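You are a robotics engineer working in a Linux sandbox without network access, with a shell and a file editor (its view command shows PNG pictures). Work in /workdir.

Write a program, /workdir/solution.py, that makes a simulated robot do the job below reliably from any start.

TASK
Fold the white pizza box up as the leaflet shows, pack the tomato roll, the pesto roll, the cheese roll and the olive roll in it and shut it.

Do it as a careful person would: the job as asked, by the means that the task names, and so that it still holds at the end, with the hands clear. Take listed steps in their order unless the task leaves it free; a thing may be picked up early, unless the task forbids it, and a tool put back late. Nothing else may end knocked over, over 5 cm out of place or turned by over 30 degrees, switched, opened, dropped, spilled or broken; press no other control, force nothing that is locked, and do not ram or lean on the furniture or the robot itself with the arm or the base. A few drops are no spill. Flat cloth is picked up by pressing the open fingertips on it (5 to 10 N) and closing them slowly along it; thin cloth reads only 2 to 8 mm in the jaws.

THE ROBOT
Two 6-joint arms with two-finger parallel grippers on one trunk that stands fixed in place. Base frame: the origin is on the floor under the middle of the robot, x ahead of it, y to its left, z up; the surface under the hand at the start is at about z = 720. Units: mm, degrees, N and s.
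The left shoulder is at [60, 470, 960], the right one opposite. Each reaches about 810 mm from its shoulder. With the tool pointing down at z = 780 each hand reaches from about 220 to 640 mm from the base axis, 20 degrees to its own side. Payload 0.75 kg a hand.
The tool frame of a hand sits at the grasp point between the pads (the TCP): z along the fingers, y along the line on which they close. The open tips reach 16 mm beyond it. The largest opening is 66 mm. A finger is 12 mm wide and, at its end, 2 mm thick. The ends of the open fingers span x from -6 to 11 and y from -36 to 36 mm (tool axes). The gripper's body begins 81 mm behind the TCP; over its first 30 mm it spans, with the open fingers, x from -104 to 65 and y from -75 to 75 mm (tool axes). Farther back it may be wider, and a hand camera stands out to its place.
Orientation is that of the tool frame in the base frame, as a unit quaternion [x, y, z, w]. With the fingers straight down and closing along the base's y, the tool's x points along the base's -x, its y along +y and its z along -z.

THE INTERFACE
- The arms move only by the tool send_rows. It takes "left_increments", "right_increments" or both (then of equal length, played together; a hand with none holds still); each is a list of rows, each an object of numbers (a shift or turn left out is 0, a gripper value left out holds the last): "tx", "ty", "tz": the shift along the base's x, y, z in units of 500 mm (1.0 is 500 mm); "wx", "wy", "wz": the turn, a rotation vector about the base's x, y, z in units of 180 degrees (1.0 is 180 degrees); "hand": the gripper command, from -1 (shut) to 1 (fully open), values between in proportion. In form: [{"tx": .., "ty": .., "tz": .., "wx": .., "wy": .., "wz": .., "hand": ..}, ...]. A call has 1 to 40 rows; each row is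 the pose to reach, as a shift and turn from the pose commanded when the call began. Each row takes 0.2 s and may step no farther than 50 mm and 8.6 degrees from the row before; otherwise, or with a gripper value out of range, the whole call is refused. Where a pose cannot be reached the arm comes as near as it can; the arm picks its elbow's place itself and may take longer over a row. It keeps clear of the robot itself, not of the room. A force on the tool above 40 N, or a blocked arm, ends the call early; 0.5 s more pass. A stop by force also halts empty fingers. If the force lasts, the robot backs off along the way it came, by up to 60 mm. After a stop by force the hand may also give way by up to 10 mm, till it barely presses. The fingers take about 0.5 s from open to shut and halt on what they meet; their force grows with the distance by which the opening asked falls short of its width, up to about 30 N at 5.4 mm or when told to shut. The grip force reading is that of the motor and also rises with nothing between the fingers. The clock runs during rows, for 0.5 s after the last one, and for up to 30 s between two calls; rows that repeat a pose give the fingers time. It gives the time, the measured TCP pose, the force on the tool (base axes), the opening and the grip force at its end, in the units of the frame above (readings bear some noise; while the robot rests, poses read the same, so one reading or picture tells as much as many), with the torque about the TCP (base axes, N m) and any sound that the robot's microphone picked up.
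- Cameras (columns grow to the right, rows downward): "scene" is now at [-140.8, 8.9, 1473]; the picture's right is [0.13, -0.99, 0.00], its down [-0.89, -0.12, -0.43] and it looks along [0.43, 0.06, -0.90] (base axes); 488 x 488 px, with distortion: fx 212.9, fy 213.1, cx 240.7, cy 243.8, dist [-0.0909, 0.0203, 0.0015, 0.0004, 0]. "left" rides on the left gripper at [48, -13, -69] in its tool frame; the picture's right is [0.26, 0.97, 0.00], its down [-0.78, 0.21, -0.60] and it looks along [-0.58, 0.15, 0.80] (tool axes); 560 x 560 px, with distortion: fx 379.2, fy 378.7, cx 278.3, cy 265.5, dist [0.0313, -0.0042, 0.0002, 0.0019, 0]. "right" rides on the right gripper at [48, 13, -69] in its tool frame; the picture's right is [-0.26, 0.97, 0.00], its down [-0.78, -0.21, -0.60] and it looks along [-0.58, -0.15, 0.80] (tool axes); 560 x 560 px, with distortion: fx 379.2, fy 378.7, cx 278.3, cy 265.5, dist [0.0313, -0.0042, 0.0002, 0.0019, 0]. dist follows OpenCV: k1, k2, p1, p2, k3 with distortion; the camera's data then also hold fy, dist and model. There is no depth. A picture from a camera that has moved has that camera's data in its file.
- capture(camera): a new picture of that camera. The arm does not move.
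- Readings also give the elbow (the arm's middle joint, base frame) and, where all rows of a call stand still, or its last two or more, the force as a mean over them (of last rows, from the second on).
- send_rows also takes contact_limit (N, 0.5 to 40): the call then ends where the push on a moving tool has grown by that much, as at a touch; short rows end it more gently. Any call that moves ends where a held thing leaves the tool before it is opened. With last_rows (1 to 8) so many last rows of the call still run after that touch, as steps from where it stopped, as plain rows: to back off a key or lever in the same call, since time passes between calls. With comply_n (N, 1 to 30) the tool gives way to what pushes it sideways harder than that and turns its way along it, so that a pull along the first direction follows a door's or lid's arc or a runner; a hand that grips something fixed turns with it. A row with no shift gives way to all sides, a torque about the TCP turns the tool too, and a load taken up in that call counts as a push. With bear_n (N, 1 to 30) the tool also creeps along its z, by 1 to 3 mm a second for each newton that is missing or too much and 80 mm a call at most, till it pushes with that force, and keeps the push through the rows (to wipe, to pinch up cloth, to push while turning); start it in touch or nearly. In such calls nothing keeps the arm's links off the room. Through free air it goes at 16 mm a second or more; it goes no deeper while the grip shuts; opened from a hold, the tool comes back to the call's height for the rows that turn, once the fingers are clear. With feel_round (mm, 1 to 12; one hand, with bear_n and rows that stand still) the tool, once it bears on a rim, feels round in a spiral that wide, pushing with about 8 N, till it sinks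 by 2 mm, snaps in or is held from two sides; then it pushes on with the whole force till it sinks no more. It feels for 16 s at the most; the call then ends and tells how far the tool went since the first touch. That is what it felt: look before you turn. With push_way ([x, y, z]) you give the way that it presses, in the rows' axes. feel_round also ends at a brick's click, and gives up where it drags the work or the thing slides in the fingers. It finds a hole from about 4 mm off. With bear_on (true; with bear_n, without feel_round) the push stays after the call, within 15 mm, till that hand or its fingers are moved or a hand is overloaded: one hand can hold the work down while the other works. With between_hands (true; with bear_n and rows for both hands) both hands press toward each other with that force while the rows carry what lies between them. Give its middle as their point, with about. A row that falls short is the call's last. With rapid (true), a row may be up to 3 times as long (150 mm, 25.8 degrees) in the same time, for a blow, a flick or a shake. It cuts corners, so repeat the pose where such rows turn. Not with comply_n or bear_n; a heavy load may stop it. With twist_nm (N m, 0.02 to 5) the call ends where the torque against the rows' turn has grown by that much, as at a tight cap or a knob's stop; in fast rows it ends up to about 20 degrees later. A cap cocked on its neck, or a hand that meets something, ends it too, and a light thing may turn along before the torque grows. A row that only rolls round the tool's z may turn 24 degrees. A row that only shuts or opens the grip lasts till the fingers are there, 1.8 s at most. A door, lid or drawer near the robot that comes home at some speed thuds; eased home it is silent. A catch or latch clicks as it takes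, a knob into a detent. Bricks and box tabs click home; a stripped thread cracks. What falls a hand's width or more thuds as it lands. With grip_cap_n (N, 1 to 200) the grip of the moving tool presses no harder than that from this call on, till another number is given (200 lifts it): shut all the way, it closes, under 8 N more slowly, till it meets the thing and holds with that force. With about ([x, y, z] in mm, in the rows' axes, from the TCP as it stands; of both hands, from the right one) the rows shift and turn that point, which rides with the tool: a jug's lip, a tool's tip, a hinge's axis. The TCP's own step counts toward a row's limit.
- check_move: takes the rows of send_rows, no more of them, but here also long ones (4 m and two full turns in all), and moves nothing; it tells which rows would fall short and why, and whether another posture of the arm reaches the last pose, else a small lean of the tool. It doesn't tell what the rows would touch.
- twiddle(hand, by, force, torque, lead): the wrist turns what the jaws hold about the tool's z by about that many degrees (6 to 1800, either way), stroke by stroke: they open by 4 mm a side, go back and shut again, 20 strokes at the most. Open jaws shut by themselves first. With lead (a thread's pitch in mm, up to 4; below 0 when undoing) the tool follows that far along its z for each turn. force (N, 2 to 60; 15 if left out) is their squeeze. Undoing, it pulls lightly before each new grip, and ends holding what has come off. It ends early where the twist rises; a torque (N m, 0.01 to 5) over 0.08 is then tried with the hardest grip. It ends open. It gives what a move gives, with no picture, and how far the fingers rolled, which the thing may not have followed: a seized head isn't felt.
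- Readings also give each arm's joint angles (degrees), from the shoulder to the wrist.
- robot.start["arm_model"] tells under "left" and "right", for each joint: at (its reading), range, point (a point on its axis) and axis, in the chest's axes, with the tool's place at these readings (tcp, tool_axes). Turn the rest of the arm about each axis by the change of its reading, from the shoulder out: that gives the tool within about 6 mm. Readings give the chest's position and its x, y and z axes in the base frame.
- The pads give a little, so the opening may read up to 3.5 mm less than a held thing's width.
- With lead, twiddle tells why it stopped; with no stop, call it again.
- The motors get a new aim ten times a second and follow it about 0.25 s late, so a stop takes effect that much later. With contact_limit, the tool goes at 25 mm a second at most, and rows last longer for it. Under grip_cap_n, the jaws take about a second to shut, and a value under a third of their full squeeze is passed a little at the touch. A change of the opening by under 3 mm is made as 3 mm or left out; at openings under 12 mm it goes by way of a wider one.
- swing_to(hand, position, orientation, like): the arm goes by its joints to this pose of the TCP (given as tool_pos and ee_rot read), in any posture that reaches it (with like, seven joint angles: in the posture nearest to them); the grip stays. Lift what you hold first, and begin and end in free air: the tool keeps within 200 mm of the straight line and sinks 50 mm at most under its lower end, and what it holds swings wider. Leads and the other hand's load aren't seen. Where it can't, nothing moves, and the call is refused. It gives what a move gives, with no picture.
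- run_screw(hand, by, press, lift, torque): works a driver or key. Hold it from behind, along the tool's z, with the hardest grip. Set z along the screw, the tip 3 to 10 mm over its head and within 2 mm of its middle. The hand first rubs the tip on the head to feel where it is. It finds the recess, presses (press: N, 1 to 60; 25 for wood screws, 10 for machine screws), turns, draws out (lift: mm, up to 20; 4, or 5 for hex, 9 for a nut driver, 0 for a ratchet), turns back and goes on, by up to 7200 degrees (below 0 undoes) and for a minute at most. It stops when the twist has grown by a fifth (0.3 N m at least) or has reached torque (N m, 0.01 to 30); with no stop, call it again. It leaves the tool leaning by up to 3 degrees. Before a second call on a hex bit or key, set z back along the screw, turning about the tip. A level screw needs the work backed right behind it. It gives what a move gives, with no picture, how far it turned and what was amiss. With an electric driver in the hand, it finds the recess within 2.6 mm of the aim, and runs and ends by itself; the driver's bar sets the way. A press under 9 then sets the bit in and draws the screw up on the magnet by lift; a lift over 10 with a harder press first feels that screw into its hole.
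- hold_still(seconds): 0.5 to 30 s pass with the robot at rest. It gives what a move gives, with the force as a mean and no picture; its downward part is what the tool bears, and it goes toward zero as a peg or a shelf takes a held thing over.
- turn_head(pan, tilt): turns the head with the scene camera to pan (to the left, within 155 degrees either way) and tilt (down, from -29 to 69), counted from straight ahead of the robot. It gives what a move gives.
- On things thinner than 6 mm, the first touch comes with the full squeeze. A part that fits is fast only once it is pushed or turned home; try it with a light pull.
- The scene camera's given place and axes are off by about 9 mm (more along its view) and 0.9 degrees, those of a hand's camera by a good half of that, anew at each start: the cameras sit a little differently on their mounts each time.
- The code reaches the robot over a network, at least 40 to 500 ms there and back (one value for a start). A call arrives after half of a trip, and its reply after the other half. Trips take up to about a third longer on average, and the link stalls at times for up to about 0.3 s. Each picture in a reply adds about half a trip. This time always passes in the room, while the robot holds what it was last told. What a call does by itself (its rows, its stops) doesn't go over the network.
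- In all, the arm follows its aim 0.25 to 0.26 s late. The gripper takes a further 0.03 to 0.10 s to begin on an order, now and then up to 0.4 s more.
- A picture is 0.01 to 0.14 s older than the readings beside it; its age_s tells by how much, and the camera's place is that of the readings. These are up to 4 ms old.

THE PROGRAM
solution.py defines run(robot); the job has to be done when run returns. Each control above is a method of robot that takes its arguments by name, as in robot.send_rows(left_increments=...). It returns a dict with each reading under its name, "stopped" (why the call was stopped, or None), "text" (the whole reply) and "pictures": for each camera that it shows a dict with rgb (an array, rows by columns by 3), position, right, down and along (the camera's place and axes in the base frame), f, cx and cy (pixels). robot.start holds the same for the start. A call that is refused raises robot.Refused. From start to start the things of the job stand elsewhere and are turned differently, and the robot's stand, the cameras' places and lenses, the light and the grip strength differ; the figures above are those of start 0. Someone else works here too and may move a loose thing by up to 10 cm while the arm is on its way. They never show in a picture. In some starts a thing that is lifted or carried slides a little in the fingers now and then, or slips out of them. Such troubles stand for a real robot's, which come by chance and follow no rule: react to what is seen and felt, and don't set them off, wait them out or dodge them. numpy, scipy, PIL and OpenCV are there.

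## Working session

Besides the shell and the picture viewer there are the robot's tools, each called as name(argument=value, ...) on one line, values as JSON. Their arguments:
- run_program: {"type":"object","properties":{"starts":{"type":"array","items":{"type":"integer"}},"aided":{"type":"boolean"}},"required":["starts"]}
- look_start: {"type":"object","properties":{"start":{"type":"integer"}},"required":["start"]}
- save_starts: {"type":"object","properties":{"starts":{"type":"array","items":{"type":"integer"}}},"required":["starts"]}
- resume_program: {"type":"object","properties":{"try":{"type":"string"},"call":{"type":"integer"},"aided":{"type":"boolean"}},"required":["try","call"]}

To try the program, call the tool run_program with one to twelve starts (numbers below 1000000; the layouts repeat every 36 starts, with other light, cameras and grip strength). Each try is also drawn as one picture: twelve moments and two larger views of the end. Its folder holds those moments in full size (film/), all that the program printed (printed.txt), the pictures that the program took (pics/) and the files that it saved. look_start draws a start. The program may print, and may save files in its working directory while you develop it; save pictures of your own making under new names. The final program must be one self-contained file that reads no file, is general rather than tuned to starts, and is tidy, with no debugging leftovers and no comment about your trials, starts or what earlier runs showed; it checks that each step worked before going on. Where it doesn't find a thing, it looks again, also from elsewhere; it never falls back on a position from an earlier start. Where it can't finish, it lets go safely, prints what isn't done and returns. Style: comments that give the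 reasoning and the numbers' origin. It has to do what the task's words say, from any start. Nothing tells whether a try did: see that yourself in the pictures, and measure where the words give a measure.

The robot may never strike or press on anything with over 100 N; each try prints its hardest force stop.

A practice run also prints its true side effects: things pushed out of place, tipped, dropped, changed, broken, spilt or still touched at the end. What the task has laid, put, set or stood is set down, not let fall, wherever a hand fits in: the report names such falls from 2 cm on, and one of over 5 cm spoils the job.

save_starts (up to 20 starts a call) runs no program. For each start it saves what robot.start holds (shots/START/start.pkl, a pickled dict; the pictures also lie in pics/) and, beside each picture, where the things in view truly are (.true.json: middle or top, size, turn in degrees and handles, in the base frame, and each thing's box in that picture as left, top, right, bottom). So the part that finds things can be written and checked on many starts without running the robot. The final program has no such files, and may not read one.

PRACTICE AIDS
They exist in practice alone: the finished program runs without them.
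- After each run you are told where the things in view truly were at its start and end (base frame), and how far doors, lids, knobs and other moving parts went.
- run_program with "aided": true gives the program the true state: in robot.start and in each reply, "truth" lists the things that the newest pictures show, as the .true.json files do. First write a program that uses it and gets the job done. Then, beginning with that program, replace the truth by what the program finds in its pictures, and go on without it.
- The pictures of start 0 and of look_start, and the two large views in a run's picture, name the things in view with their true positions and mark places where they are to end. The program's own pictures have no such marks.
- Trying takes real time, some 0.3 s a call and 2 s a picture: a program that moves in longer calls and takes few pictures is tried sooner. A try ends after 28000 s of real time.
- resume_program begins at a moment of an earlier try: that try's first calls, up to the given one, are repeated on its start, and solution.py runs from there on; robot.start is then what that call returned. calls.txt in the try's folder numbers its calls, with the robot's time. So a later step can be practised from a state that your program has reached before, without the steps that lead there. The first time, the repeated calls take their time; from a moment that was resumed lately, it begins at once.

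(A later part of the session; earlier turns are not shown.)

View /workdir/runs/068_start111/film.png

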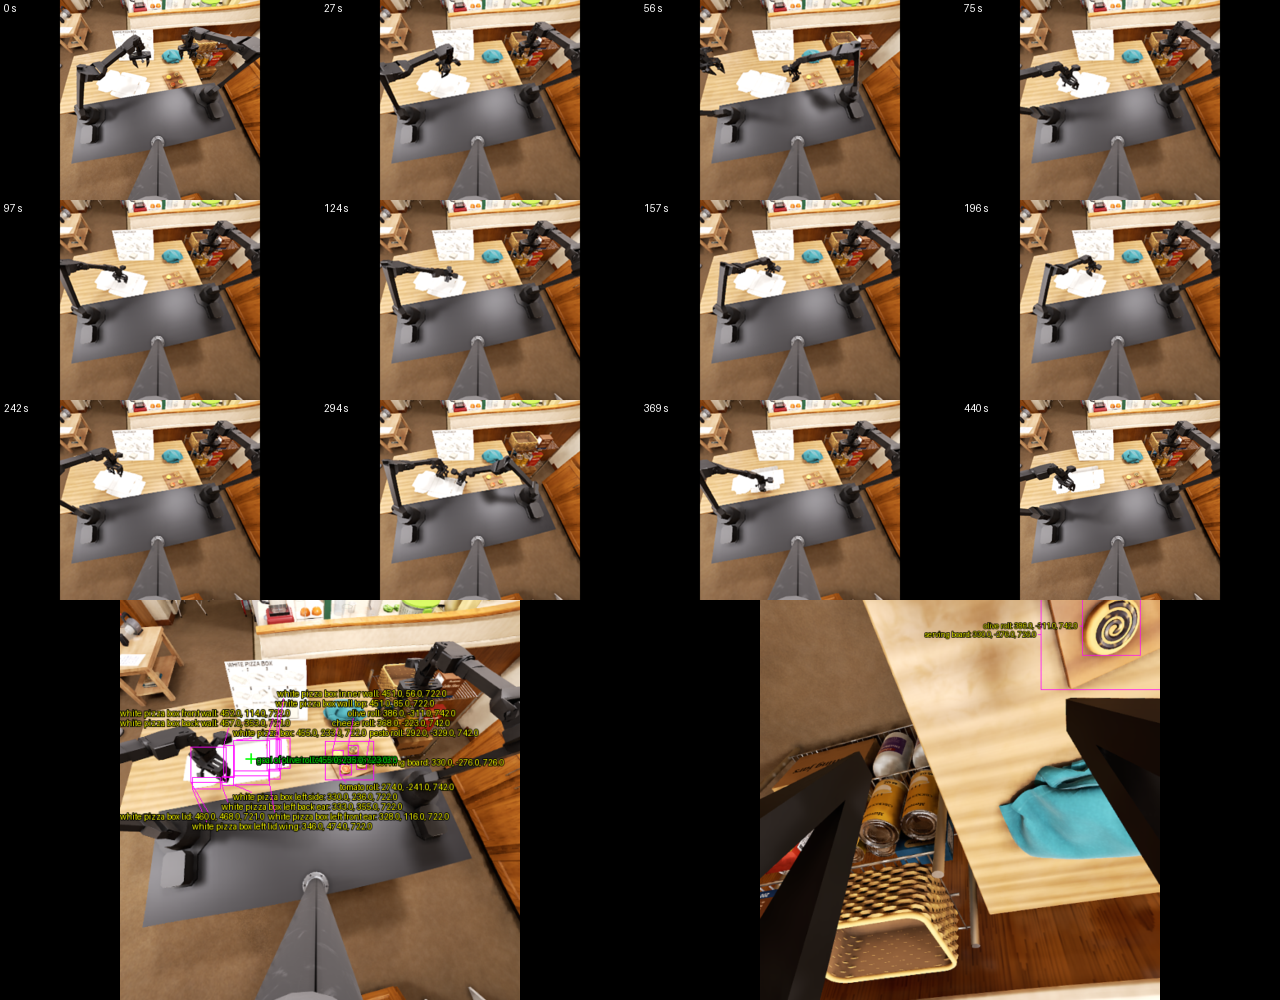

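```bash
cd /workdir && wc -l src/* && cat src/a_arm.py
```

```text
  457 src/a_arm.py
  310 src/b_see.py
   55 src/c_food.py
  321 src/d_bench.py
  468 src/e_job.py
 1611 total
"""Fold the pizza box as its leaflet shows, pack the four rolls and shut the lid.

The flat blank is the yardstick: its outline calibrates both arms and their cameras. From then
on a hinged model of the box is fitted to the hand cameras' pictures before and after each fold.
The left hand does most of the folding while the right one holds the card, which slides at less
than a newton. Units are mm, degrees, N and s. A pose is (position, 3x3 axes) in the base frame.
"""
import re
from contextlib import suppress
from itertools import islice, product

import cv2
import numpy as np
from scipy.ndimage import map_coordinates
from scipy.optimize import least_squares
from scipy.spatial.transform import Rotation


class GiveUp(Exception):
    """A step cannot be done."""


class Astray(Exception):
    """A thing is not where it was last seen, so the move has to be planned anew."""


# ---------------------------------------------------------------------------------- geometry

TABLE = 720.0
UP = np.array([0, 0, 1.0])
DOWN = np.diag([-1.0, 1.0, -1.0])  # the tool's axes with the fingers down, closing along y
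NO_PUSH = np.zeros(3)


def ray(angle):
    return np.array([np.cos(np.radians(angle)), np.sin(np.radians(angle))])


def rx(angle):
    c, s = ray(angle)
    return np.array([[1, 0, 0], [0, c, -s], [0, s, c]])


def ry(angle):
    c, s = ray(angle)
    return np.array([[c, 0, s], [0, 1, 0], [-s, 0, c]])


def rz(angle):
    c, s = ray(angle)
    return np.array([[c, -s, 0], [s, c, 0], [0, 0, 1]])


def turn(vector):
    return Rotation.from_rotvec(np.asarray(vector, float), degrees=True).as_matrix()


def rotvec(axes):
    return Rotation.from_matrix(axes).as_rotvec(degrees=True)


def bearing(vector):
    return np.degrees(np.arctan2(vector[1], vector[0]))


def place(spot, points):
    """Points of a thing that lies on the table at spot = (x, y, yaw), in the base frame."""
    return np.asarray(points, float) @ rz(spot[2]).T + [spot[0], spot[1], TABLE]


def moved(pose, shift):
    return pose[0] + shift, pose[1]


def line(start, end, mm, degrees):
    """Poses on the straight way after start, at most so far apart."""
    shift, spin = end[0] - start[0], rotvec(end[1] @ start[1].T)
    n = int(max(np.linalg.norm(shift) / mm, np.linalg.norm(spin) / degrees) + 0.999) or 1
    return [(start[0] + shift * i / n, turn(spin * i / n) @ start[1]) for i in range(1, n + 1)]


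def span(first, last, step):
    """Evenly spaced values after first, up to last."""
    return np.linspace(first, last, int(abs(last - first) / step) + 2)[1:]


# -------------------------------------------------------------------------------- kinematics

# From robot.start["arm_model"]: link lengths, and the upper arm's built-in kink. The right
# arm's turning joints count the other way round than the left one's.
SHOULDER = {'left': np.array([60, 470, 960.0]), 'right': np.array([60, -470, 960.0])}
SENSE = {'left': -1, 'right': 1}
UPPER_ARM, KINK, FOREARM, HAND = 305.94, 11.31, 300.0, 200.0
TIP = np.array([4.3, 0, 16.0])  # between the fingers' ends, in the tool's axes
WIDE = 66.0  # the largest opening

# Balls (x, y, z, radius in the tool's axes) round the gripper's body, camera and fingers.
BALLS = np.array([(0, 55, -96, 25), (0, -55, -96, 25), (0, 20, -96, 30), (0, -20, -96, 30),
                  (-80, 0, -100, 28), (-45, 0, -115, 28), (45, 0, -80, 25), (4, 30, 0, 10),
                  (4, -30, 0, 10), (4, 38, -35, 20), (4, -38, -35, 20), (4, 42, -65, 25),
                  (4, -42, -65, 25), (0, 0, -140, 40), (0, 0, -200, 38)], float)
PLATFORM_X, PLATFORM_Z = 185, 833  # the front upper edge of the plate that the arms stand on


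def links(side, q):
    """The tool's pose, and each joint's axis and a point on it."""
    sense, shoulder = SENSE[side], SHOULDER[side]
    waist = rz(sense * q[0])
    elbow = shoulder + waist @ ry(q[1] + KINK) @ [0, 0, UPPER_ARM]
    forearm = waist @ ry(q[1] + q[2])
    wrist = elbow + forearm[:, 2] * FOREARM
    rolled = forearm @ rz(sense * q[3])
    tool = rolled @ ry(q[4]) @ rz(sense * q[5])
    axes = np.array([sense * UP, waist[:, 1], waist[:, 1], sense * forearm[:, 2], rolled[:, 1],
                     sense * tool[:, 2]])
    points = np.array([shoulder, shoulder, elbow, wrist, wrist, wrist])
    return wrist + tool[:, 2] * HAND, tool, axes, points


def forward(side, q):
    return links(side, q)[:2]


def inverse(side, pose, near=None):
    """Joint angles for a pose, with the wrist nearest to near; None if it is too far away."""
    sense, wrist = SENSE[side], pose[0] - pose[1][:, 2] * HAND - SHOULDER[side]
    cosine = (wrist @ wrist - UPPER_ARM ** 2 - FOREARM ** 2) / (2 * UPPER_ARM * FOREARM)
    if abs(cosine) > 1:
        return None
    waist, bend = bearing(wrist), np.degrees(np.arccos(cosine))
    tilt = bearing([wrist[2], np.hypot(*wrist[:2])]) - bearing([UPPER_ARM, 0] + FOREARM * ray(bend))
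    m = (rz(waist) @ ry(tilt + bend)).T @ pose[1]
    pitch = np.degrees(np.arccos(np.clip(m[2, 2], -1, 1)))
    ways = np.array([[sense * waist, tilt - KINK, bend + KINK, sense * bearing(k * m[:2, 2]),
                      k * pitch, sense * bearing([-k * m[2, 0], k * m[2, 1]])] for k in (1, -1)])
    if near is None:
        return ways[0]
    ways[:, 3::2] = near[3::2] + (ways[:, 3::2] - near[3::2] + 180) % 360 - 180
    return ways[abs(ways - near).sum(1).argmin()]


def jacobian(side, q):
    """Metres and radians of the tool for a radian of each joint."""
    position, _, axes, points = links(side, q)
    return np.vstack([np.cross(axes, position - points).T / 1000, axes.T])


def gravity(side, q):
    """The links' weight as a torque at each joint, in N m."""
    _, tool, axes, points = links(side, q)
    shoulder, elbow, wrist = points[1:4]
    # Kilograms, centre, and how many joints carry it; the masses are fitted to the arm's sag.
    masses = [(0.95, shoulder + 0.68 * (elbow - shoulder), 2),
              (0.4, elbow + 0.35 * (wrist - elbow), 3), (0.35, elbow + 0.8 * (wrist - elbow), 4),
              (0.1, wrist + tool @ [0, 0, 45], 5), (0.65, wrist + tool @ [-8, 0, 115], 6)]
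    torque = np.zeros(6)
    for mass, centre, n in masses:
        arm = (centre - points[:n]) / 1000
        torque[:n] += 9.81 * mass * (arm[:, 0] * axes[:n, 1] - arm[:, 1] * axes[:n, 0])
    return torque


def balls(side, q):
    """Centres and radii of the balls round the hand and the forearm."""
    position, tool, _, points = links(side, q)
    forearm = points[3] + np.outer([0.2, 0.4, 0.6, 0.8, 1], points[2] - points[3])
    return np.vstack([position + BALLS[:, :3] @ tool.T, forearm]), np.r_[BALLS[:, 3], [35] * 5]


def at(point, axes, opening=0.0):
    """The pose that puts the fingers' ends on a point.

    With an opening it is the end of the finger on the tool's +y side; below 0, the other one.
    """
    return np.asarray(point, float) - axes @ (TIP + [0, opening / 2, 0]), axes


def leaning(point, heading, lean):
    """The pose in which both fingers, 12 mm wide, stand on a level face and point outward by lean."""
    return at(point + 6 * ray(lean)[1] * UP, rz(heading) @ ry(-lean) @ DOWN)


# -------------------------------------------------------------------------------------- arms

# How each joint falls short of its command, fitted to commands and readings: degrees per N m
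# of the links' weight, degrees lost to friction (fixed, and per N m), and degrees per N m that
# the command has to lie beyond a contact to press on it.
SAG = np.array([0, 0.187, 0.131, 0.93, 0.69, 0])
FRICTION = np.array([0.2, 0.56, 0.42, 0.12, 0.2, 0.15])
LOAD_FRICTION = np.array([0, 0.08, 0.026, 0, 0, 0])
GIVE = np.array([0.3, 0.22, 0.25, 1.5, 1.5, 1.5])


class Arm:
    """One soft arm: where it truly is, and what to command so that it gets somewhere."""

    def __init__(self, side, reading):
        self.side, self.other = side, None
        self.errors = np.zeros(12)  # joint offsets; shift and turn of the camera on its mount
        self.friction = np.ones(6)  # this arm's friction, as a share of the usual
        self.doubt = np.eye(12) * 0.25 ** 2  # covariance of the commanded pose and the friction
        self.opening, self.push = WIDE, NO_PUSH
        self.read(reading)
        self.halt()
        centre, axes = camera_of(reading['pictures'][side])
        position, tool = forward(side, self.q)
        self.eye = tool.T @ (centre - position), tool.T @ axes[:, 2]

    def read(self, reading):
        side = self.side
        q = np.delete(reading[side + '_joint angles'], 2)
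        # The position is read more finely than the angles, so it polishes the first three.
        j = np.radians(1000) * jacobian(side, q)[:3, :3]
        miss = reading[side + '_tool_pos'] - forward(side, q)[0]
        q[:3] += np.linalg.solve(j.T @ j + np.eye(3), j.T @ miss)
        self.q, self.gap = q, reading[side + '_opening']

    def joints(self):
        return self.q + self.errors[:6]

    def pose(self):
        return forward(self.side, self.joints())

    def heading(self, point):
        return bearing(point - SHOULDER[self.side])

    def tip(self, sense=0):
        """The end of the finger on the tool's +y (1) or -y (-1) side, or the point between."""
        position, axes = self.pose()
        return position + axes @ (TIP + [0, sense * self.gap / 2, 0])

    def above(self, pose, height):
        """A higher pose, from which shoulder and elbow both turn downward to reach this one.

        Friction then holds both back the same way, and the fingers land where they should.
        """
        q = inverse(self.side, pose)
        if q is None:
            return pose
        _, _, axes, points = links(self.side, q)
        way = np.cross(axes[1], 2 * points[3] - points[1] - points[2])
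        return moved(pose, way * height / way[2])

    def halt(self):
        """After a stop the robot counts its rows from where the arm is."""
        self.commanded = forward(self.side, self.q - SAG * gravity(self.side, self.q))
        self.aim, self.goal, self.lead = self.q.copy(), self.pose(), np.zeros(6)
        self.doubt[:6] = self.doubt[:, :6] = 0
        self.doubt[:6, :6] = np.diag([6, 6, 6, 0.8, 0.8, 0.8]) ** 2

    def command(self, pose, push):
        """The pose to ask for, so that the tool comes to this one and presses with push."""
        q = inverse(self.side, pose, self.aim + self.errors[:6])
        if q is None:
            raise GiveUp(f'the {self.side} hand cannot reach {pose[0].round()}')
        q = q - self.errors[:6]
        load = gravity(self.side, q)
        # Friction holds each joint back against the way that it last went.
        self.lead = np.clip(self.lead + (q - self.aim) / 0.06, -1, 1)
        self.aim = q
        if push[2] < -5:
            self.lead[1] = 1
        rub = self.lead * self.friction * (FRICTION + LOAD_FRICTION * abs(load))
        press = GIVE * (jacobian(self.side, q)[:3].T @ push)
        return forward(self.side, q - SAG * load + rub + press)

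    def learn(self, before):
        """A Kalman step on the commanded pose and the friction, after a move through free air."""
        load, asked = gravity(self.side, self.q), inverse(self.side, self.commanded, self.q)
        sliding = (abs(self.lead) > 0.99) & ((self.q - before) * self.lead > 0.7)
        if asked is None or abs(self.q[4]) < 12 or not sliding.any():
            return
        j = jacobian(self.side, self.q)
        j = np.vstack([np.radians(1000) * j[:3], self.commanded[1].T @ j[3:]])
        rub = self.lead * (FRICTION + LOAD_FRICTION * abs(load))
        h = np.c_[np.linalg.inv(j), -np.diag(rub)][sliding]
        miss = (self.q - asked - SAG * load + rub * self.friction)[sliding]
        noise = np.array([0.2, 0.2, 0.2, 0.5, 0.35, 0.5])[sliding]
        spread = h @ self.doubt @ h.T + np.diag(noise ** 2)
        if miss @ np.linalg.solve(spread, miss) > 40:  # so far off that it has met something
            return
        gain = self.doubt @ h.T @ np.linalg.inv(spread)
        step = gain @ miss
        self.doubt += np.diag(np.repeat([0.15, 0.02, 0.005, 0.005], 3) ** 2) - gain @ h @ self.doubt
        self.commanded = self.commanded[0] + step[:3], self.commanded[1] @ turn(step[3:6])
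        self.friction = self.friction + step[6:]

    def room(self, q):
        """The distance that the arm would keep from the other one and from the platform."""
        mine, radii = balls(self.side, q)
        theirs, their_radii = balls(self.other.side, self.other.joints())
        apart = np.linalg.norm(mine[:, None] - theirs, axis=2) - radii[:, None] - their_radii
        plate = np.hypot(*np.maximum(mine[:, ::2] - [PLATFORM_X, PLATFORM_Z], 0).T) - radii - 16
        return min(apart.min(), plate.min())

    def strain(self, poses):
        """How awkward a run of poses is; infinite where the arm cannot follow it."""
        q, worst = None, 0
        for pose in poses:
            q = inverse(self.side, pose, q)
            # A few degrees inside the joints' ranges, and short of a stretched elbow.
            if q is None or q[1] > 66 or q[2] < 32 or q[4] > 121 or q[4] < -100:
                return np.inf
            room, rolls = self.room(q), abs(q[3::2])
            if room < 0 or rolls.max() > 168:
                return np.inf
            worst = max(worst, 2 * max(0, 25 - room) + max(0, 50 - q[2]) + max(0, 30 - abs(q[4]))
                        + np.maximum(rolls - 90, 0).sum() / 5)
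        return worst

    def choose(self, options, poses_of, cost=lambda option: 0):
        """The way of doing a move that is least awkward and costs least."""
        options = list(options)
        marks = [self.strain(poses_of(option)) + cost(option) for option in options]
        if min(marks) == np.inf:
            raise GiveUp(f'the {self.side} hand cannot reach {poses_of(options[0])[0][0].round()}')
        return options[int(np.argmin(marks))]


class Rig:
    """Both arms. A waypoint is (pose, opening, push)."""

    def __init__(self, robot):
        self.robot, self.clicks = robot, 0
        self.left, self.right = self.arms = Arm('left', robot.start), Arm('right', robot.start)
        self.left.other, self.right.other = self.right, self.left

    def take_in(self, reply):
        for arm in self.arms:
            arm.read(reply)
        self.clicks += sum(heard.count('click') for heard in re.findall('heard:.*', reply['text']))

    def send(self, paths, **options):
        """Play {arm: waypoints}; gives the reply and, if cut short, the waypoint it was at."""
        orders = {arm: [(arm.command(pose, push), opening) for pose, opening, push in path]
                  for arm, path in paths.items()}
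        last = {arm: arm.commanded for arm in paths}
        rows, waypoint_of_row = {arm: [] for arm in paths}, []
        for i in range(len(next(iter(paths.values())))):
            # A row may step 50 mm and 8.6 degrees.
            n = max(len(line(last[arm], orders[arm][i][0], 48, 8.3)) for arm in paths)
            waypoint_of_row += [i] * n
            for arm in paths:
                (position, axes), opening = orders[arm][i]
                shift, spin = position - last[arm][0], rotvec(axes @ last[arm][1].T)
                rows[arm] += [(last[arm][0] + shift * k / n, turn(spin * k / n) @ last[arm][1], opening)
                              for k in range(1, n + 1)]
                last[arm] = position, axes
        done = 0
        while done < len(waypoint_of_row):
            steps = {arm: np.array([[*(position - arm.commanded[0]) / 500,
                                     *rotvec(axes @ arm.commanded[1].T) / 180, 2 * opening / WIDE - 1]
                                    for position, axes, opening in rows[arm][done:done + 40]])
                     for arm in paths}
            # A call ends before its turn comes near half a circle, where the rotation vector jumps.
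            n = min(np.r_[np.linalg.norm(s[:, 3:6], axis=1) > 0.94, True].argmax() for s in steps.values())
            keys = ('tx', 'ty', 'tz', 'wx', 'wy', 'wz', 'hand')
            reply = self.robot.send_rows(**options, **{
                arm.side + '_increments': [dict(zip(keys, row)) for row in steps[arm][:n].tolist()]
                for arm in paths})
            for arm in paths:
                arm.commanded = rows[arm][done + n - 1][:2]
            self.take_in(reply)
            if reply['stopped'] or 'approached as far' in reply['text']:
                for arm in self.arms if reply['stopped'] else paths:
                    arm.halt()
                row = re.search(r'row (\d+)', reply['stopped'] or '')
                return reply, waypoint_of_row[done + min(n, int(row[1]) if row else n) - 1]
            done += n
        return reply, None

    def play(self, paths, free=False, carrying=False, **options):
        """Follow {arm: waypoints}; free says that the way leads through free air."""
        n = max(map(len, paths.values()))
        paths = {arm: path + path[-1:] * (n - len(path)) for arm, path in paths.items()}
        before = {arm: arm.q.copy() for arm in paths}
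        # A stop also takes the push off the other hand, which then has to press again.
        holding = {arm: (arm.goal, arm.opening, arm.push) for arm in self.arms
                   if arm not in paths and arm.push.any()}
        for _ in range(12):
            for arm, path in paths.items():
                arm.goal, arm.opening, arm.push = path[-1]
            reply, reached = self.send(paths, **options)
            if reached is None:
                break
            free = False
            if carrying or 'held thing left' not in (reply['stopped'] or ''):
                for arm in paths:
                    arm.push = NO_PUSH
                if holding:
                    self.play({arm: [waypoint] * 2 for arm, waypoint in holding.items()})
                break
            # Card that gives way between the fingers counts as lost too; the fold goes on.
            paths = {arm: path[reached:] for arm, path in paths.items()}
            n = len(next(iter(paths.values())))
            paths.update({arm: [waypoint] * n for arm, waypoint in holding.items()})
        if free:
            for arm in paths:
                arm.learn(before[arm])
        return reply

    def go(self, arm, *poses, opening=None, push=NO_PUSH, mm=15, degrees=7, rest=0, **options):
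        """Straight lines through the poses, in rows of so many mm, then rest rows at the end."""
        opening, path = arm.opening if opening is None else opening, []
        for start, end in zip((arm.goal,) + poses, poses):
            path += [(pose, opening, np.array(push, float)) for pose in line(start, end, mm, degrees)]
        return self.play({arm: path + path[-1:] * rest}, **options)

    def trace(self, arm, waypoints, mm=6, degrees=5):
        """Straight lines through the waypoints, with the opening changing evenly on the way."""
        path, start, gap = [], arm.goal, arm.opening
        for end, opening, push in waypoints:
            poses = line(start, end, mm, degrees)
            gaps = np.linspace(gap, opening, len(poses) + 1)[1:]
            path += [(pose, g, push) for pose, g in zip(poses, gaps)]
            start, gap = end, opening
        return self.play({arm: path})

    def grip(self, arm, opening, cap=200, rest=2, **options):
        return self.go(arm, arm.goal, opening=opening, rest=rest, grip_cap_n=cap, **options)

    def rise(self, arm, height=70):
        arm.goal = arm.pose()[0], arm.goal[1]
        self.go(arm, moved(arm.goal, height * UP), free=True)

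    def wait(self, seconds):
        self.take_in(self.robot.hold_still(seconds=seconds))

    def travel(self, arm, pose, obstacles, opening):
        """Go by the joints, on the lowest way that keeps clear of the obstacles' points."""
        def clearance(q):
            centres, radii = balls(arm.side, q)
            apart = np.linalg.norm(centres[:, None] - obstacles, axis=2).min(1)
            return min((np.minimum(apart, centres[:, 2] - TABLE) - radii).min(), arm.room(q))

        first, final = arm.aim + arm.errors[:6], inverse(arm.side, pose)
        if final is None:
            raise GiveUp(f'the {arm.side} hand cannot reach {pose[0].round()}')
        wanted, best = min(20, clearance(first), clearance(final)) - 3, (-np.inf, None)
        for up_first, up_last in ((0, 0), (0, 80), (80, 0), (80, 80), (0, 160), (160, 0), (160, 160)):
            stops = [first, inverse(arm.side, moved(arm.goal, up_first * UP), first),
                     inverse(arm.side, moved(pose, up_last * UP), final), final]
            if any(q is None for q in stops):
                continue
            way = np.vstack([np.linspace(a, b, int(abs(b - a).max() / 1.5) + 2)[1:]
                             for a, b in zip(stops, stops[1:])])
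            best = max(best, (min(map(clearance, way[::2])), way), key=lambda b: b[0])
            if best[0] >= wanted:
                break
        if best[1] is None:
            raise GiveUp(f'the {arm.side} arm is stretched too far')
        path, last = [], arm.goal
        for q in best[1]:
            if len(line(last, forward(arm.side, q), 28, 6)) > 1:
                last = forward(arm.side, q)
                path.append((last, opening, NO_PUSH))
        return self.play({arm: path + [(pose, opening, NO_PUSH)] * 2}, free=True, grip_cap_n=200)
```

```bash
cd /workdir && cat src/e_job.py
```

```text
# ----------------------------------------------------------------------------------- the job

SLOTS = ((40, 38), (-40, 38), (40, -32), (-40, -32))  # (u, v) of the rolls in the box


class Job(Bench):
    """The folds. A crease springs back to three fifths of its deepest bend, 88 degrees at most."""

    def fold(self, name, enough, work, stroke, *creases):
        """Repeat a stroke until the crease is seen to rest at enough degrees."""
        for _ in range(4):
            if self.box.angles[name] >= enough:
                return
            with suppress(Astray):
                self.slide(self.spot_for(work))
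                stroke(name)
            self.look(self.left, name, *creases)
        if self.box.angles[name] < 0.9 * enough:
            raise GiveUp(f'the {name} does not stay folded')

    def expect(self, name, angle):
        self.box = self.box.but(angles={name: angle})

    def astride(self, name, way, tilt, out, height, gap, tip):
        """The hand across a crease on the table, tilted inward, with its inner (-1) or outer (1)
        fingertip so far out from the crease and so high over the table."""
        (origin, axes), (sense, along) = self.box.crease(name), way
        return at(origin + axes @ [out, along, height - CARD / 2],
                  axes @ ry(-tilt) @ rz(-90 * sense) @ DOWN, tip * sense * gap)

    def nip(self, name):
        """Start a flat flap: one finger stands behind its crease, the other takes it by its cut
        edge, and the hand rocks up on the first."""
        arm, angle = self.left, self.box.angles[name]
        behind, top, down = 7, 32, -16 * UP
        held = behind + ray(angle) @ [PANELS[name].width, CARD / 2]
        gap = min(WIDE, held + 7.5)

        def standing(way, tilt, out, gap):
            return self.astride(name, way, tilt, out, CARD, gap, -1)

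        def tip(which):
            origin, axes = self.box.crease(name)
            return (arm.tip(which * way[0]) - origin) @ axes

        way = arm.choose(product((1, -1), (0, -15, -30, 30)),
                         lambda w: [arm.above(standing(w, 0, -behind, gap), 24)]
                         + [standing(w, tilt, -behind, held) for tilt in np.linspace(0, top, 8)],
                         lambda w: abs(w[1]) / 15)
        self.land(arm, lambda: standing(way, 0, -behind, gap), gap, 16)
        # Rocking onto the outer finger shows at what tilt that one just clears the table.
        out, _, inner_height = tip(-1)
        self.go(arm, self.astride(name, way, -6, out + gap - 0.3, 0, gap, 1), push=down, degrees=3, rest=1)
        level = np.clip(np.degrees((tip(1)[2] - inner_height) / gap), -4.5, -1) + 0.6
        self.go(arm, standing(way, level, out, gap), push=down, degrees=3)
        # Friction alone lifts the edge, by about 3 degrees for each newton of grip.
        press = down - 2.5 * self.box.crease(name)[1][:, 0]
        self.go(arm, standing(way, level, out, held), opening=held - 9, grip_cap_n=14, push=press, rest=3)
        out, held = tip(-1)[0], arm.gap
        for first, last in ((level, 18), (18, top)):
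            self.play({arm: [(standing(way, tilt, out, held), held - 9, press) for tilt in span(first, last, 1.8)]})
        self.wait(2)
        gaps = np.linspace(arm.gap, min(WIDE, arm.gap + 12), 5)[1:]
        self.play({arm: [(standing(way, top, out, g), g, share * press)
                         for g, share in zip(gaps, (0.5, 0.2, 0, 0))]}, grip_cap_n=200)
        self.go(arm, moved(arm.goal, 8 * UP), moved(arm.goal, 70 * UP), mm=12, free=True)

    def sweep(self, name):
        """Get one finger under a started side and push it right over, to 152 degrees."""
        arm, start, width, goal = self.left, self.box.angles[name], PANELS[name].width, 152

        def pose(way, angle, shift=(0, 0)):
            if angle <= 90:  # the finger's inner face bears on the flap's edge
                point = ray(angle) @ [width, CARD / 2], np.clip(width * ray(angle)[1] - 14, 4, width - 11.5)
            else:  # and then its end on the flap's face
                point = (width - 13) * ray(angle) + CARD / 2 * ray(angle - 90) + [0, CARD / 2]
            return self.astride(name, way, np.interp(angle, [90, 160], [-6, -8]), *np.add(point, shift), gap(angle), 1)

        def gap(angle):
            return np.interp(angle, [30, 90], [56, 40])

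        def waypoint(angle, share=1):
            out, up = (np.interp(angle, [start, start + 25, 100, 140], [0, 2, 3, 6]) * ray(angle + 90)
                       - np.interp(angle, [40, 60], [2, 0]) * ray(angle))
            return pose(way, angle), gap(angle), share * self.box.crease(name)[1] @ [out, 0, up]

        self.hold(self.right, np.clip(-2 * self.box.spot[2], -60, 60), -135)
        way = arm.choose(product((1, -1), (-20, 10)), lambda w: [pose(w, a) for a in np.linspace(start, goal, 8)])
        self.hover(arm, lambda: pose(way, start, (8, 75)), gap(start))
        self.go(arm, pose(way, start, (8, 0)), free=True)
        self.go(arm, pose(way, start), push=waypoint(start)[2], mm=4)
        self.play({arm: [waypoint(angle) for angle in span(start, goal, 5)]})
        self.wait(14)  # the crease creeps while it is held
        self.play({arm: [waypoint(angle, (angle - 112) / 40) for angle in span(goal, 112, 11)]})
        self.go(arm, pose(way, 90, (12, 3)), pose(way, 90, (12, 67)), mm=12, free=True)
        self.expect(name, 86)

    def bend(self, name, grip, goal, aims, away=None):
        """Pinch a raised flap grip mm from its crease and turn it to goal degrees and back.

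        The hand comes from away, or else from the flap's end; aim is its angle to that end.
        """
        arm, start, rest = self.left, self.box.angles[name], min(88, 0.6 * goal)

        def pose(way, angle):
            (sense, aim), (origin, axes) = way, self.box.crease(name)
            axes = axes @ ry(-angle)
            if away is not None:
                aim *= np.sign(away @ axes[:, 1])
            return at(origin + grip * axes[:, 0], axes @ rz(aim) @ [[0, 0, -1], [-sense, 0, 0], [0, sense, 0]])

        def back(way, angle):
            return -50 * pose(way, angle)[1][:, 2] if away is None else away

        way = arm.choose(product((1, -1), aims),
                         lambda w: [moved(pose(w, start), back(w, start))]
                         + [pose(w, angle) for angle in np.linspace(start, goal, 12)]
                         + [moved(pose(w, rest), back(w, rest))], lambda w: abs(w[1] - aims[0]) / 2)
        self.pinch(arm, lambda: pose(way, start), back(way, start))
        self.go(arm, *(pose(way, angle) for angle in span(start, goal, 6)), mm=30, rest=1)
        self.wait(6)
        self.go(arm, *(pose(way, angle) for angle in span(goal, rest, 6)), mm=30)
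        self.grip(arm, 22, rest=1)
        self.go(arm, moved(arm.goal, back(way, rest)), free=True)
        self.expect(name, rest)

    def get_ready(self):
        self.survey()
        for arm in self.arms:
            self.calibrate(arm)
            self.park(arm)
        self.find_table_edge()

    def board_reach(self):
        """How far the board reaches from its middle along y."""
        return 100 * abs(ray(self.board[2])).sum()

    def make_room(self):
        self.look_at_board()
        if self.board[1] + self.board_reach() > BOARD_LIMIT + 10:
            x = max(np.clip(self.board[0], 380, 405), self.edge + 100)
            self.slide_board(np.array([x, BOARD_LIMIT - self.board_reach()]))
        self.park(self.right)

    def raise_sides(self):
        self.look(self.left)
        for name in ('far side', 'near side'):
            self.fold(name, 10, 'start ' + name, self.nip)
            self.fold(name, 83, name, self.sweep)
            self.withdraw(self.right)

    def turn_in_ears(self):
        def stroke(name):
            # The right hand holds the far corner of the inner wall for the near ears, and so on.
            self.hold(self.right, 70 if 'near' in name else -55, -175, 30)
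            self.bend(name, 42, 158, (90, 80, 100, 70, 110), 65 * UP)

        for side, end in product(('near', 'far'), ('front', 'back')):
            self.fold(f'{side} {end} ear', 82, 'ears', stroke)
        self.withdraw(self.right)

    def start_inner_wall(self):
        self.fold('inner wall', 11, 'ears', self.nip)
        self.slide(self.spot_for('front wall'))
        self.park(self.left)
        self.calibrate(self.right)  # now that the box is near it

    def roll_front(self):
        """Lift the front wall from below, roll it over the ears and pinch it together."""
        arm, bent = self.right, self.box.angles['inner wall']

        def face(wall, top, inner, distance):
            return outer_face(-1, (51.1, 6.9, distance), (wall, top, inner))

        def press(wall, top, inner, distance, gap, force, below=0):
            return face(wall, top, inner, distance) - [0, below], 40, gap, force * ray(90 - wall - top - inner)

        def straddle(top, inner, distance, height, push):
            """The rear finger on the inner wall, the front one against the front wall."""
            point = face(90, top, inner, distance)
            return point, bearing(point - [-95.5, height]), np.hypot(*(point - [-95.5, height])), push

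        edge = face(0, 0, bent, 49.5)
        under = min(edge[1] - 3, 9)
        # Each step: the rear fingertip's (v, z), the lean, the opening and the push along (v, z).
        lift = [(edge - [12, under], 40, 0, (0, 0)), (edge - [-4, under], 40, 0, (0, 0))]
        lift += [press(wall, 6, bent + 10, 47, 0, 1, share * under)
                 for wall, share in ((8, 1), (16, 1), (25, 0.9), (35, 0.7), (45, 0.4))]
        # Pressing near the creases bends the wall top first, and the inner wall only after it.
        lift += [press(58, 6, bent + 10, 36, 0, 1), press(72, 6, bent + 8, 24, 5, 1.5),
                 press(82, 5, bent + 4, 14, 10, 2), press(89, 5, bent + 3, 10, 15, 3),
                 press(90, 25, bent + 12, 10, 20, 6), press(90, 50, bent + 12, 10, 25, 6),
                 press(90, 70, bent + 10, 10, 30, 7), press(90, 88, bent, 10, 34, 10)]
        tuck = [straddle(90, 25, 16, 27, (1, -5)), straddle(94, 35, 24, 25, (1, -4)),
                straddle(95, 46, 32, 21, (0, -3)), straddle(95, 54, 40, 14, (0, -3)),
                ((-65, 6), 0, 30.5, (0, -2))]

        def waypoints(way, steps):
            spin, side_lean = way
            return [(self.across(point, spin, lean, side_lean * max(0, 1 - lean / 46), gap), gap,
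                     rz(self.box.spot[2]) @ [0, *push]) for point, lean, gap, push in steps]

        self.hold(self.left, 0, 65)
        way = arm.choose(product((0, 180), (0, 10, 20)),
                         lambda w: [waypoint[0] for waypoint in waypoints(w, lift + tuck)], lambda w: w[1] / 3)
        self.hover(arm, lambda: moved(waypoints(way, lift)[0][0], 70 * UP), 0)
        self.go(arm, waypoints(way, lift)[0][0], free=True)
        self.trace(arm, waypoints(way, lift[1:]))
        self.wait(4)
        self.trace(arm, waypoints(way, tuck))
        for gap, height in ((26, 6), (20, 6.5), (14, 7), (0, 8)):
            middle = -95.5 + max(gap, 10) / 2, height
            self.go(arm, self.across(middle, way[0], 0, way[1]), opening=gap, rest=2)
        self.box = self.box.but(angles={'front wall': 90, 'wall top': 87, 'inner wall': 93})
        return way

    def seat_front(self, way):
        """Work the inner wall's tabs into their slots, from a pinch low on the double wall."""
        arm = self.right
        for cap in (6, 2.5):
            self.grip(arm, 0, cap, rest=5)
        for cap in (200, 5):
            self.grip(arm, 0, cap, rest=3)
            for lean in (-3, -6, 0):
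                self.go(arm, self.across((-90.5, 8), way[0], lean, way[1]), push=-4 * UP, rest=2)
        self.grip(arm, 18, rest=3)
        self.rise(arm)
        spin = arm.choose((90, -90), lambda k: [self.across((-87, 55), k)])
        self.land(arm, lambda: self.across((-87, 55), spin), 60, 4)
        for force in (10, 18):
            self.go(arm, self.across((-87, 53), spin), push=-force * UP, rest=2)
        self.rise(arm, 50)

    def lock_front(self):
        """The tabs click as they take."""
        self.clicks = 0
        way = self.roll_front()
        for _ in range(4):
            self.seat_front(way)
            if self.clicks:
                break
            self.pinch(self.right, lambda: self.across((-90.5, 8), way[0], 0, way[1]), 70 * UP)
        self.rise(self.left)
        self.park(self.right)
        self.look(self.left, 'front wall')
        if self.box.angles['front wall'] < 82:
            raise GiveUp('the front wall does not lock')

    def lift_lid(self, name):
        """Get under the lid's started flap and raise the back wall, which then rests a third up."""
        arm, bent = self.left, self.box.angles['lid flap']
        start = self.box.angles[name]

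        def face(wall, lid, flap, distance):
            return outer_face(1, (51, 178, distance), (wall, lid, flap))

        edge = face(start, 0, bent, 41.5)
        under = min(edge[1] - 3, 9)
        steps = [(edge + [12, -under], 40), (edge + [-5, -under], 40)]
        steps += [(face(wall, min(wall, 8), bent + 2, distance) - [0, share * under], np.interp(wall, [10, 50], [40, 55]))
                  for wall, share, distance in ((4, 1, 38), (10, 1, 38), (18, 1, 38), (28, 0.8, 38), (38, 0.5, 38),
                                                (48, 0.2, 34), (58, 0, 26), (68, 0, 14), (78, 0, 1), (86, 0, 1), (92, 0, 1))
                  if wall > start]

        def poses(spin):
            return [self.across(point, spin, -lean) for point, lean in steps]

        self.take_front()
        spin = arm.choose((0, 180), poses)
        self.hover(arm, lambda: moved(poses(spin)[0], 70 * UP), 0)
        self.go(arm, poses(spin)[0], free=True)
        self.go(arm, poses(spin)[1], mm=5)
        self.go(arm, *poses(spin)[2:], mm=12)
        self.wait(6)
        self.go(arm, *(moved(arm.goal, rz(self.box.spot[2]) @ [0, v, z]) for v, z in ((60, 10), (130, 5), (170, 5))))
        self.expect(name, 34)

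    def raise_back(self):
        self.fold('lid flap', 10, 'front wall', self.nip)
        self.fold('back wall', 24, 'back wall', self.lift_lid, 'lid', 'lid flap')

    def fold_lid_flaps(self):
        def wing(name):
            self.take_front()
            self.bend(name, 33, 164, (60, 65), 75 * self.box.crease('lid flap')[1][:, 0])

        def flap(name):
            self.take_front()
            self.look(self.left, 'back wall', name)
            self.bend(name, 16, 130, (0, 15, -15, 30, -30))

        for name in ('far wing', 'near wing'):
            self.fold(name, 84, name, wing)
        self.fold('lid flap', 70, 'rolls', flap)
        self.park(self.left)
        self.withdraw(self.right)

    def packed_rolls(self):
        """(u, v) of the rolls that lie in the box."""
        self.look(self.right)
        tops = find_rolls(self.shoot(self.right), place(self.box.spot, [0, 0, CARD + ROLL_HEIGHT]), 150)
        spots = [((top - place(self.box.spot, [0, 0, 0])) @ rz(self.box.spot[2]))[:2] for _, top in tops]
        return [spot for spot in spots if (abs(spot) < 85).all()]

    def loose_rolls(self, view, middle, reach):
        """(filling, the middle of its underside) of the rolls on the board and on the table."""
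        rolls = []
        for height in (BOARD_HEIGHT, 0):
            for name, top in find_rolls(view, np.array([*middle[:2], TABLE + height + ROLL_HEIGHT]), reach):
                on_board, in_box = ((abs((top[:2] - spot[:2]) @ rz(spot[2])[:2, :2]) < BOARD_HALF).all()
                                    for spot in (self.board, self.box.spot))
                if on_board == bool(height) and not in_box:
                    rolls.append((name, top - ROLL_HEIGHT * UP))
        return sorted(rolls, key=lambda roll: ROLLS.index(roll[0]))

    def next_roll(self):
        rolls = self.loose_rolls(self.look_at_board(), self.board, 260)
        for spot in (self.board, (self.board + self.box.spot) / 2):
            for view in self.views(self.right, place(spot, [0, 0, 0]), 0 if rolls else 3):
                rolls = rolls or self.loose_rolls(view, spot, 320)
        return rolls[0][1] if rolls else None

    def move_roll(self, source, slot):
        arm, target = self.right, place(self.box.spot, [*slot, CARD + 1])

        def around(point, heading, lean, height=0):
            """The hand round a roll, its lower corner 3.5 mm above the roll's underside."""
            axes = rz(arm.heading(point) + heading) @ ry(-lean) @ DOWN
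            sink = 8.5 - 6 * ray(lean)[1]
            return at(point + (12 + height) * UP + axes[:, 2] * sink / ray(lean)[0], axes)

        def room(pose):
            """Between the walls and the open fingers, which thicken toward the hand."""
            corners = np.array([[4.3 + x * (6 + 0.07 * d), y * (33 + 0.26 * d), 16 - d]
                                for d, x, y in product(range(0, 80, 8), (1, -1), (1, -1))])
            u, v, z = ((pose[0] + corners @ pose[1].T - place(self.box.spot, [0, 0, 0])) @ rz(self.box.spot[2])).T
            return np.min([97.5 - abs(u), v + 85.6, 89 - v], 0)[z < 58].min()

        heading, lean = arm.choose(product(range(-40, 41, 10), range(0, 36, 5)),
                                   lambda w: [around(target, *w, z) for z in (0, 70)],
                                   lambda w: w[1] / 3 + abs(w[0]) / 10 + 5 * max(0, 10 - room(around(target, *w))))
        over_box = around(target, heading, lean, 62)
        spin = arm.choose(range(-70, 71, 10),
                          lambda k: [around(source, k, lean)] + line(around(source, k, lean, 54), over_box, 40, 15),
                          lambda k: abs(k) / 10)
        self.move_to(arm, around(source, spin, lean, 65))
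        near = [top for _, top in find_rolls(self.shoot(arm), source + ROLL_HEIGHT * UP, 60)
                if np.hypot(*(top - source)[:2]) < 25]
        if not near:
            raise Astray
        source = near[0] - ROLL_HEIGHT * UP
        # Dough keeps a dent from 7 N on; half of that carries a roll.
        self.go(arm, around(source, spin, lean, 24), free=True, grip_cap_n=3.5)
        self.go(arm, around(source, spin, lean), mm=8, free=True)
        self.grip(arm, 0, 3.5, rest=6)
        carry = ((around(source, spin, lean, TABLE + 66 - source[2]), 15), (over_box, 25),
                 (around(target, heading, lean, 12), 15), (around(target, heading, lean), 4))
        for pose, mm in carry:
            if arm.gap < 35:  # the fingers are empty
                break
            self.go(arm, pose, mm=mm, free=mm > 4, carrying=True)
        self.grip(arm, 62, 3.5)
        self.rise(arm)

    def pack(self):
        for _ in range(10):
            packed = self.packed_rolls()
            source = self.next_roll() if len(packed) < len(ROLLS) else None
            if source is None:
                break

            def crowding(slot):
                return sum(max(0, 66 - np.hypot(*(spot - slot))) for spot in packed)

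            slots = [np.add(slot, shift) for slot in SLOTS for shift in product((0, -10, 10), repeat=2)]
            with suppress(Astray):
                self.move_roll(source, min(slots, key=crowding))
        if len(packed) < len(ROLLS):
            raise GiveUp(f'only {len(packed)} rolls are in the box')

    def close_lid(self):
        """The left hand pushes the lid over; the right one holds the box, then guides the flap in."""
        left, right, start = self.left, self.right, self.box.angles['back wall']

        def face(angle, distance):  # the back wall takes the first 90 degrees, the lid the rest
            return outer_face(1, (51, distance), (min(angle, 90), max(angle - 90, 0)))

        def brace(angle):
            """One finger presses the lid near its crease, the other backs the back wall."""
            v, z = [95.5, 35] - face(angle, 50)
            return face(angle, 50), bearing([v, -z]), np.hypot(v, z)

        def pushing(spin, point, lean, gap):
            return self.across(point, spin, -lean, gap=-gap), gap, NO_PUSH

        def horn(v, z):
            return self.across((v, z), horn_spin, 35)

        def flap_at(angle, flap, z):
            root, end = (outer_face(1, (51, 178, d), (90, angle - 90, flap)) for d in (1, 40))
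            return horn(root[0] + (end[0] - root[0]) * (z - root[1]) / (end[1] - root[1]), z)

        steps = [(face(start, 166) + 25 * ray(start - 90) + [25, 0], 50, 0),
                 (face(start, 166) + 8 * ray(start - 90), 50, 0), (face(start + 8, 166), 50, 0)]
        steps += [(face(angle, distance), lean, gap) for angle, distance, lean, gap in (
            (52, 166, 50, 0), (62, 160, 50, 0), (72, 150, 50, 0), (84, 135, 50, 0), (96, 118, 50, 0),
            (108, 95, 50, 20), (120, 72, 48, 40), (132, 56, 45, 58), (144, 50, 42, 62), (155, 50, 38, 62))
            if angle > start + 8]
        horn_spin = right.choose((90, -90), lambda k: [right.above(self.across((-90.5, 54), k, 35), h) for h in (0, 24)])
        self.land(right, lambda: horn(-90.5, 54), 40, 8)
        spin = left.choose((0, 180), lambda k: [pushing(k, *step)[0] for step in steps + [brace(180)]])
        first, behind = pushing(spin, *steps[0])[0], rz(self.box.spot[2]) @ [0, 30, 0]
        self.move_to(left, moved(first, behind + 130 * UP), 0)
        self.go(left, moved(first, behind + 10 * UP), first, free=True)
        self.trace(left, [pushing(spin, *step) for step in steps[1:]], mm=10)
        self.go(right, horn(-92, 64), horn(-125, 80), mm=10)
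        self.play({left: [pushing(spin, *brace(angle)) for angle in (157, 159, 161, 161)]})
        # The flap rests short of a right angle, so it is pushed 10 degrees past one as it goes in.
        self.go(right, flap_at(161, 101, 82), mm=5, rest=1)
        for way in (((163, 76), (165, 70), (167, 65)), ((169, 63), (171, 63))):
            self.play({left: [pushing(spin, *brace(angle)) for angle, _ in way],
                       right: [(flap_at(angle, 99, z), 40, NO_PUSH) for angle, z in way]})
        self.go(right, horn(-110, 70), mm=8)
        self.play({left: [pushing(spin, *brace(angle)) for angle in (173, 175, 177, 179, 180)]})
        self.go(right, horn(-110, 85), horn(-72, 75), mm=12)
        self.go(right, horn(-72, 55), mm=4)
        self.go(right, horn(-72, 54), push=-8 * UP, rest=2)
        self.wait(10)
        self.box = self.box.but(angles={'back wall': 90, 'lid': 90, 'lid flap': 90})
        for arm in self.arms:
            self.rise(arm)

    def shut(self):
        self.slide(self.spot_for('rolls'))
        self.look(self.left, 'back wall')
        self.close_lid()
        self.park(self.right)
        self.look(self.left, 'lid')
        if self.box.angles['lid'] < 86:
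            raise GiveUp('the lid does not stay shut')

    def put_board_back(self):
        if self.board_home is None:
            return
        clear = self.board_home[1] + self.board_reach() + 130
        if self.box.spot[1] < clear:
            self.slide(np.array([self.box.spot[0], clear + 10, self.box.spot[2]]))
        self.park(self.left)
        self.slide_board(self.board_home)

    def steps(self):
        return (self.get_ready, self.make_room, self.raise_sides, self.turn_in_ears, self.start_inner_wall,
                self.lock_front, self.raise_back, self.fold_lid_flaps, self.pack, self.shut, self.put_board_back)


def run(robot):
    job = Job(robot)
    try:
        for step in job.steps():
            step()
        print('The box is folded, packed and shut.')
    except (GiveUp, Astray, robot.Refused) as reason:
        print(f'Not done, from "{step.__name__.replace("_", " ")}" on: {reason}')
    for arm in job.arms:
        with suppress(GiveUp, robot.Refused):
            job.withdraw(arm)
```

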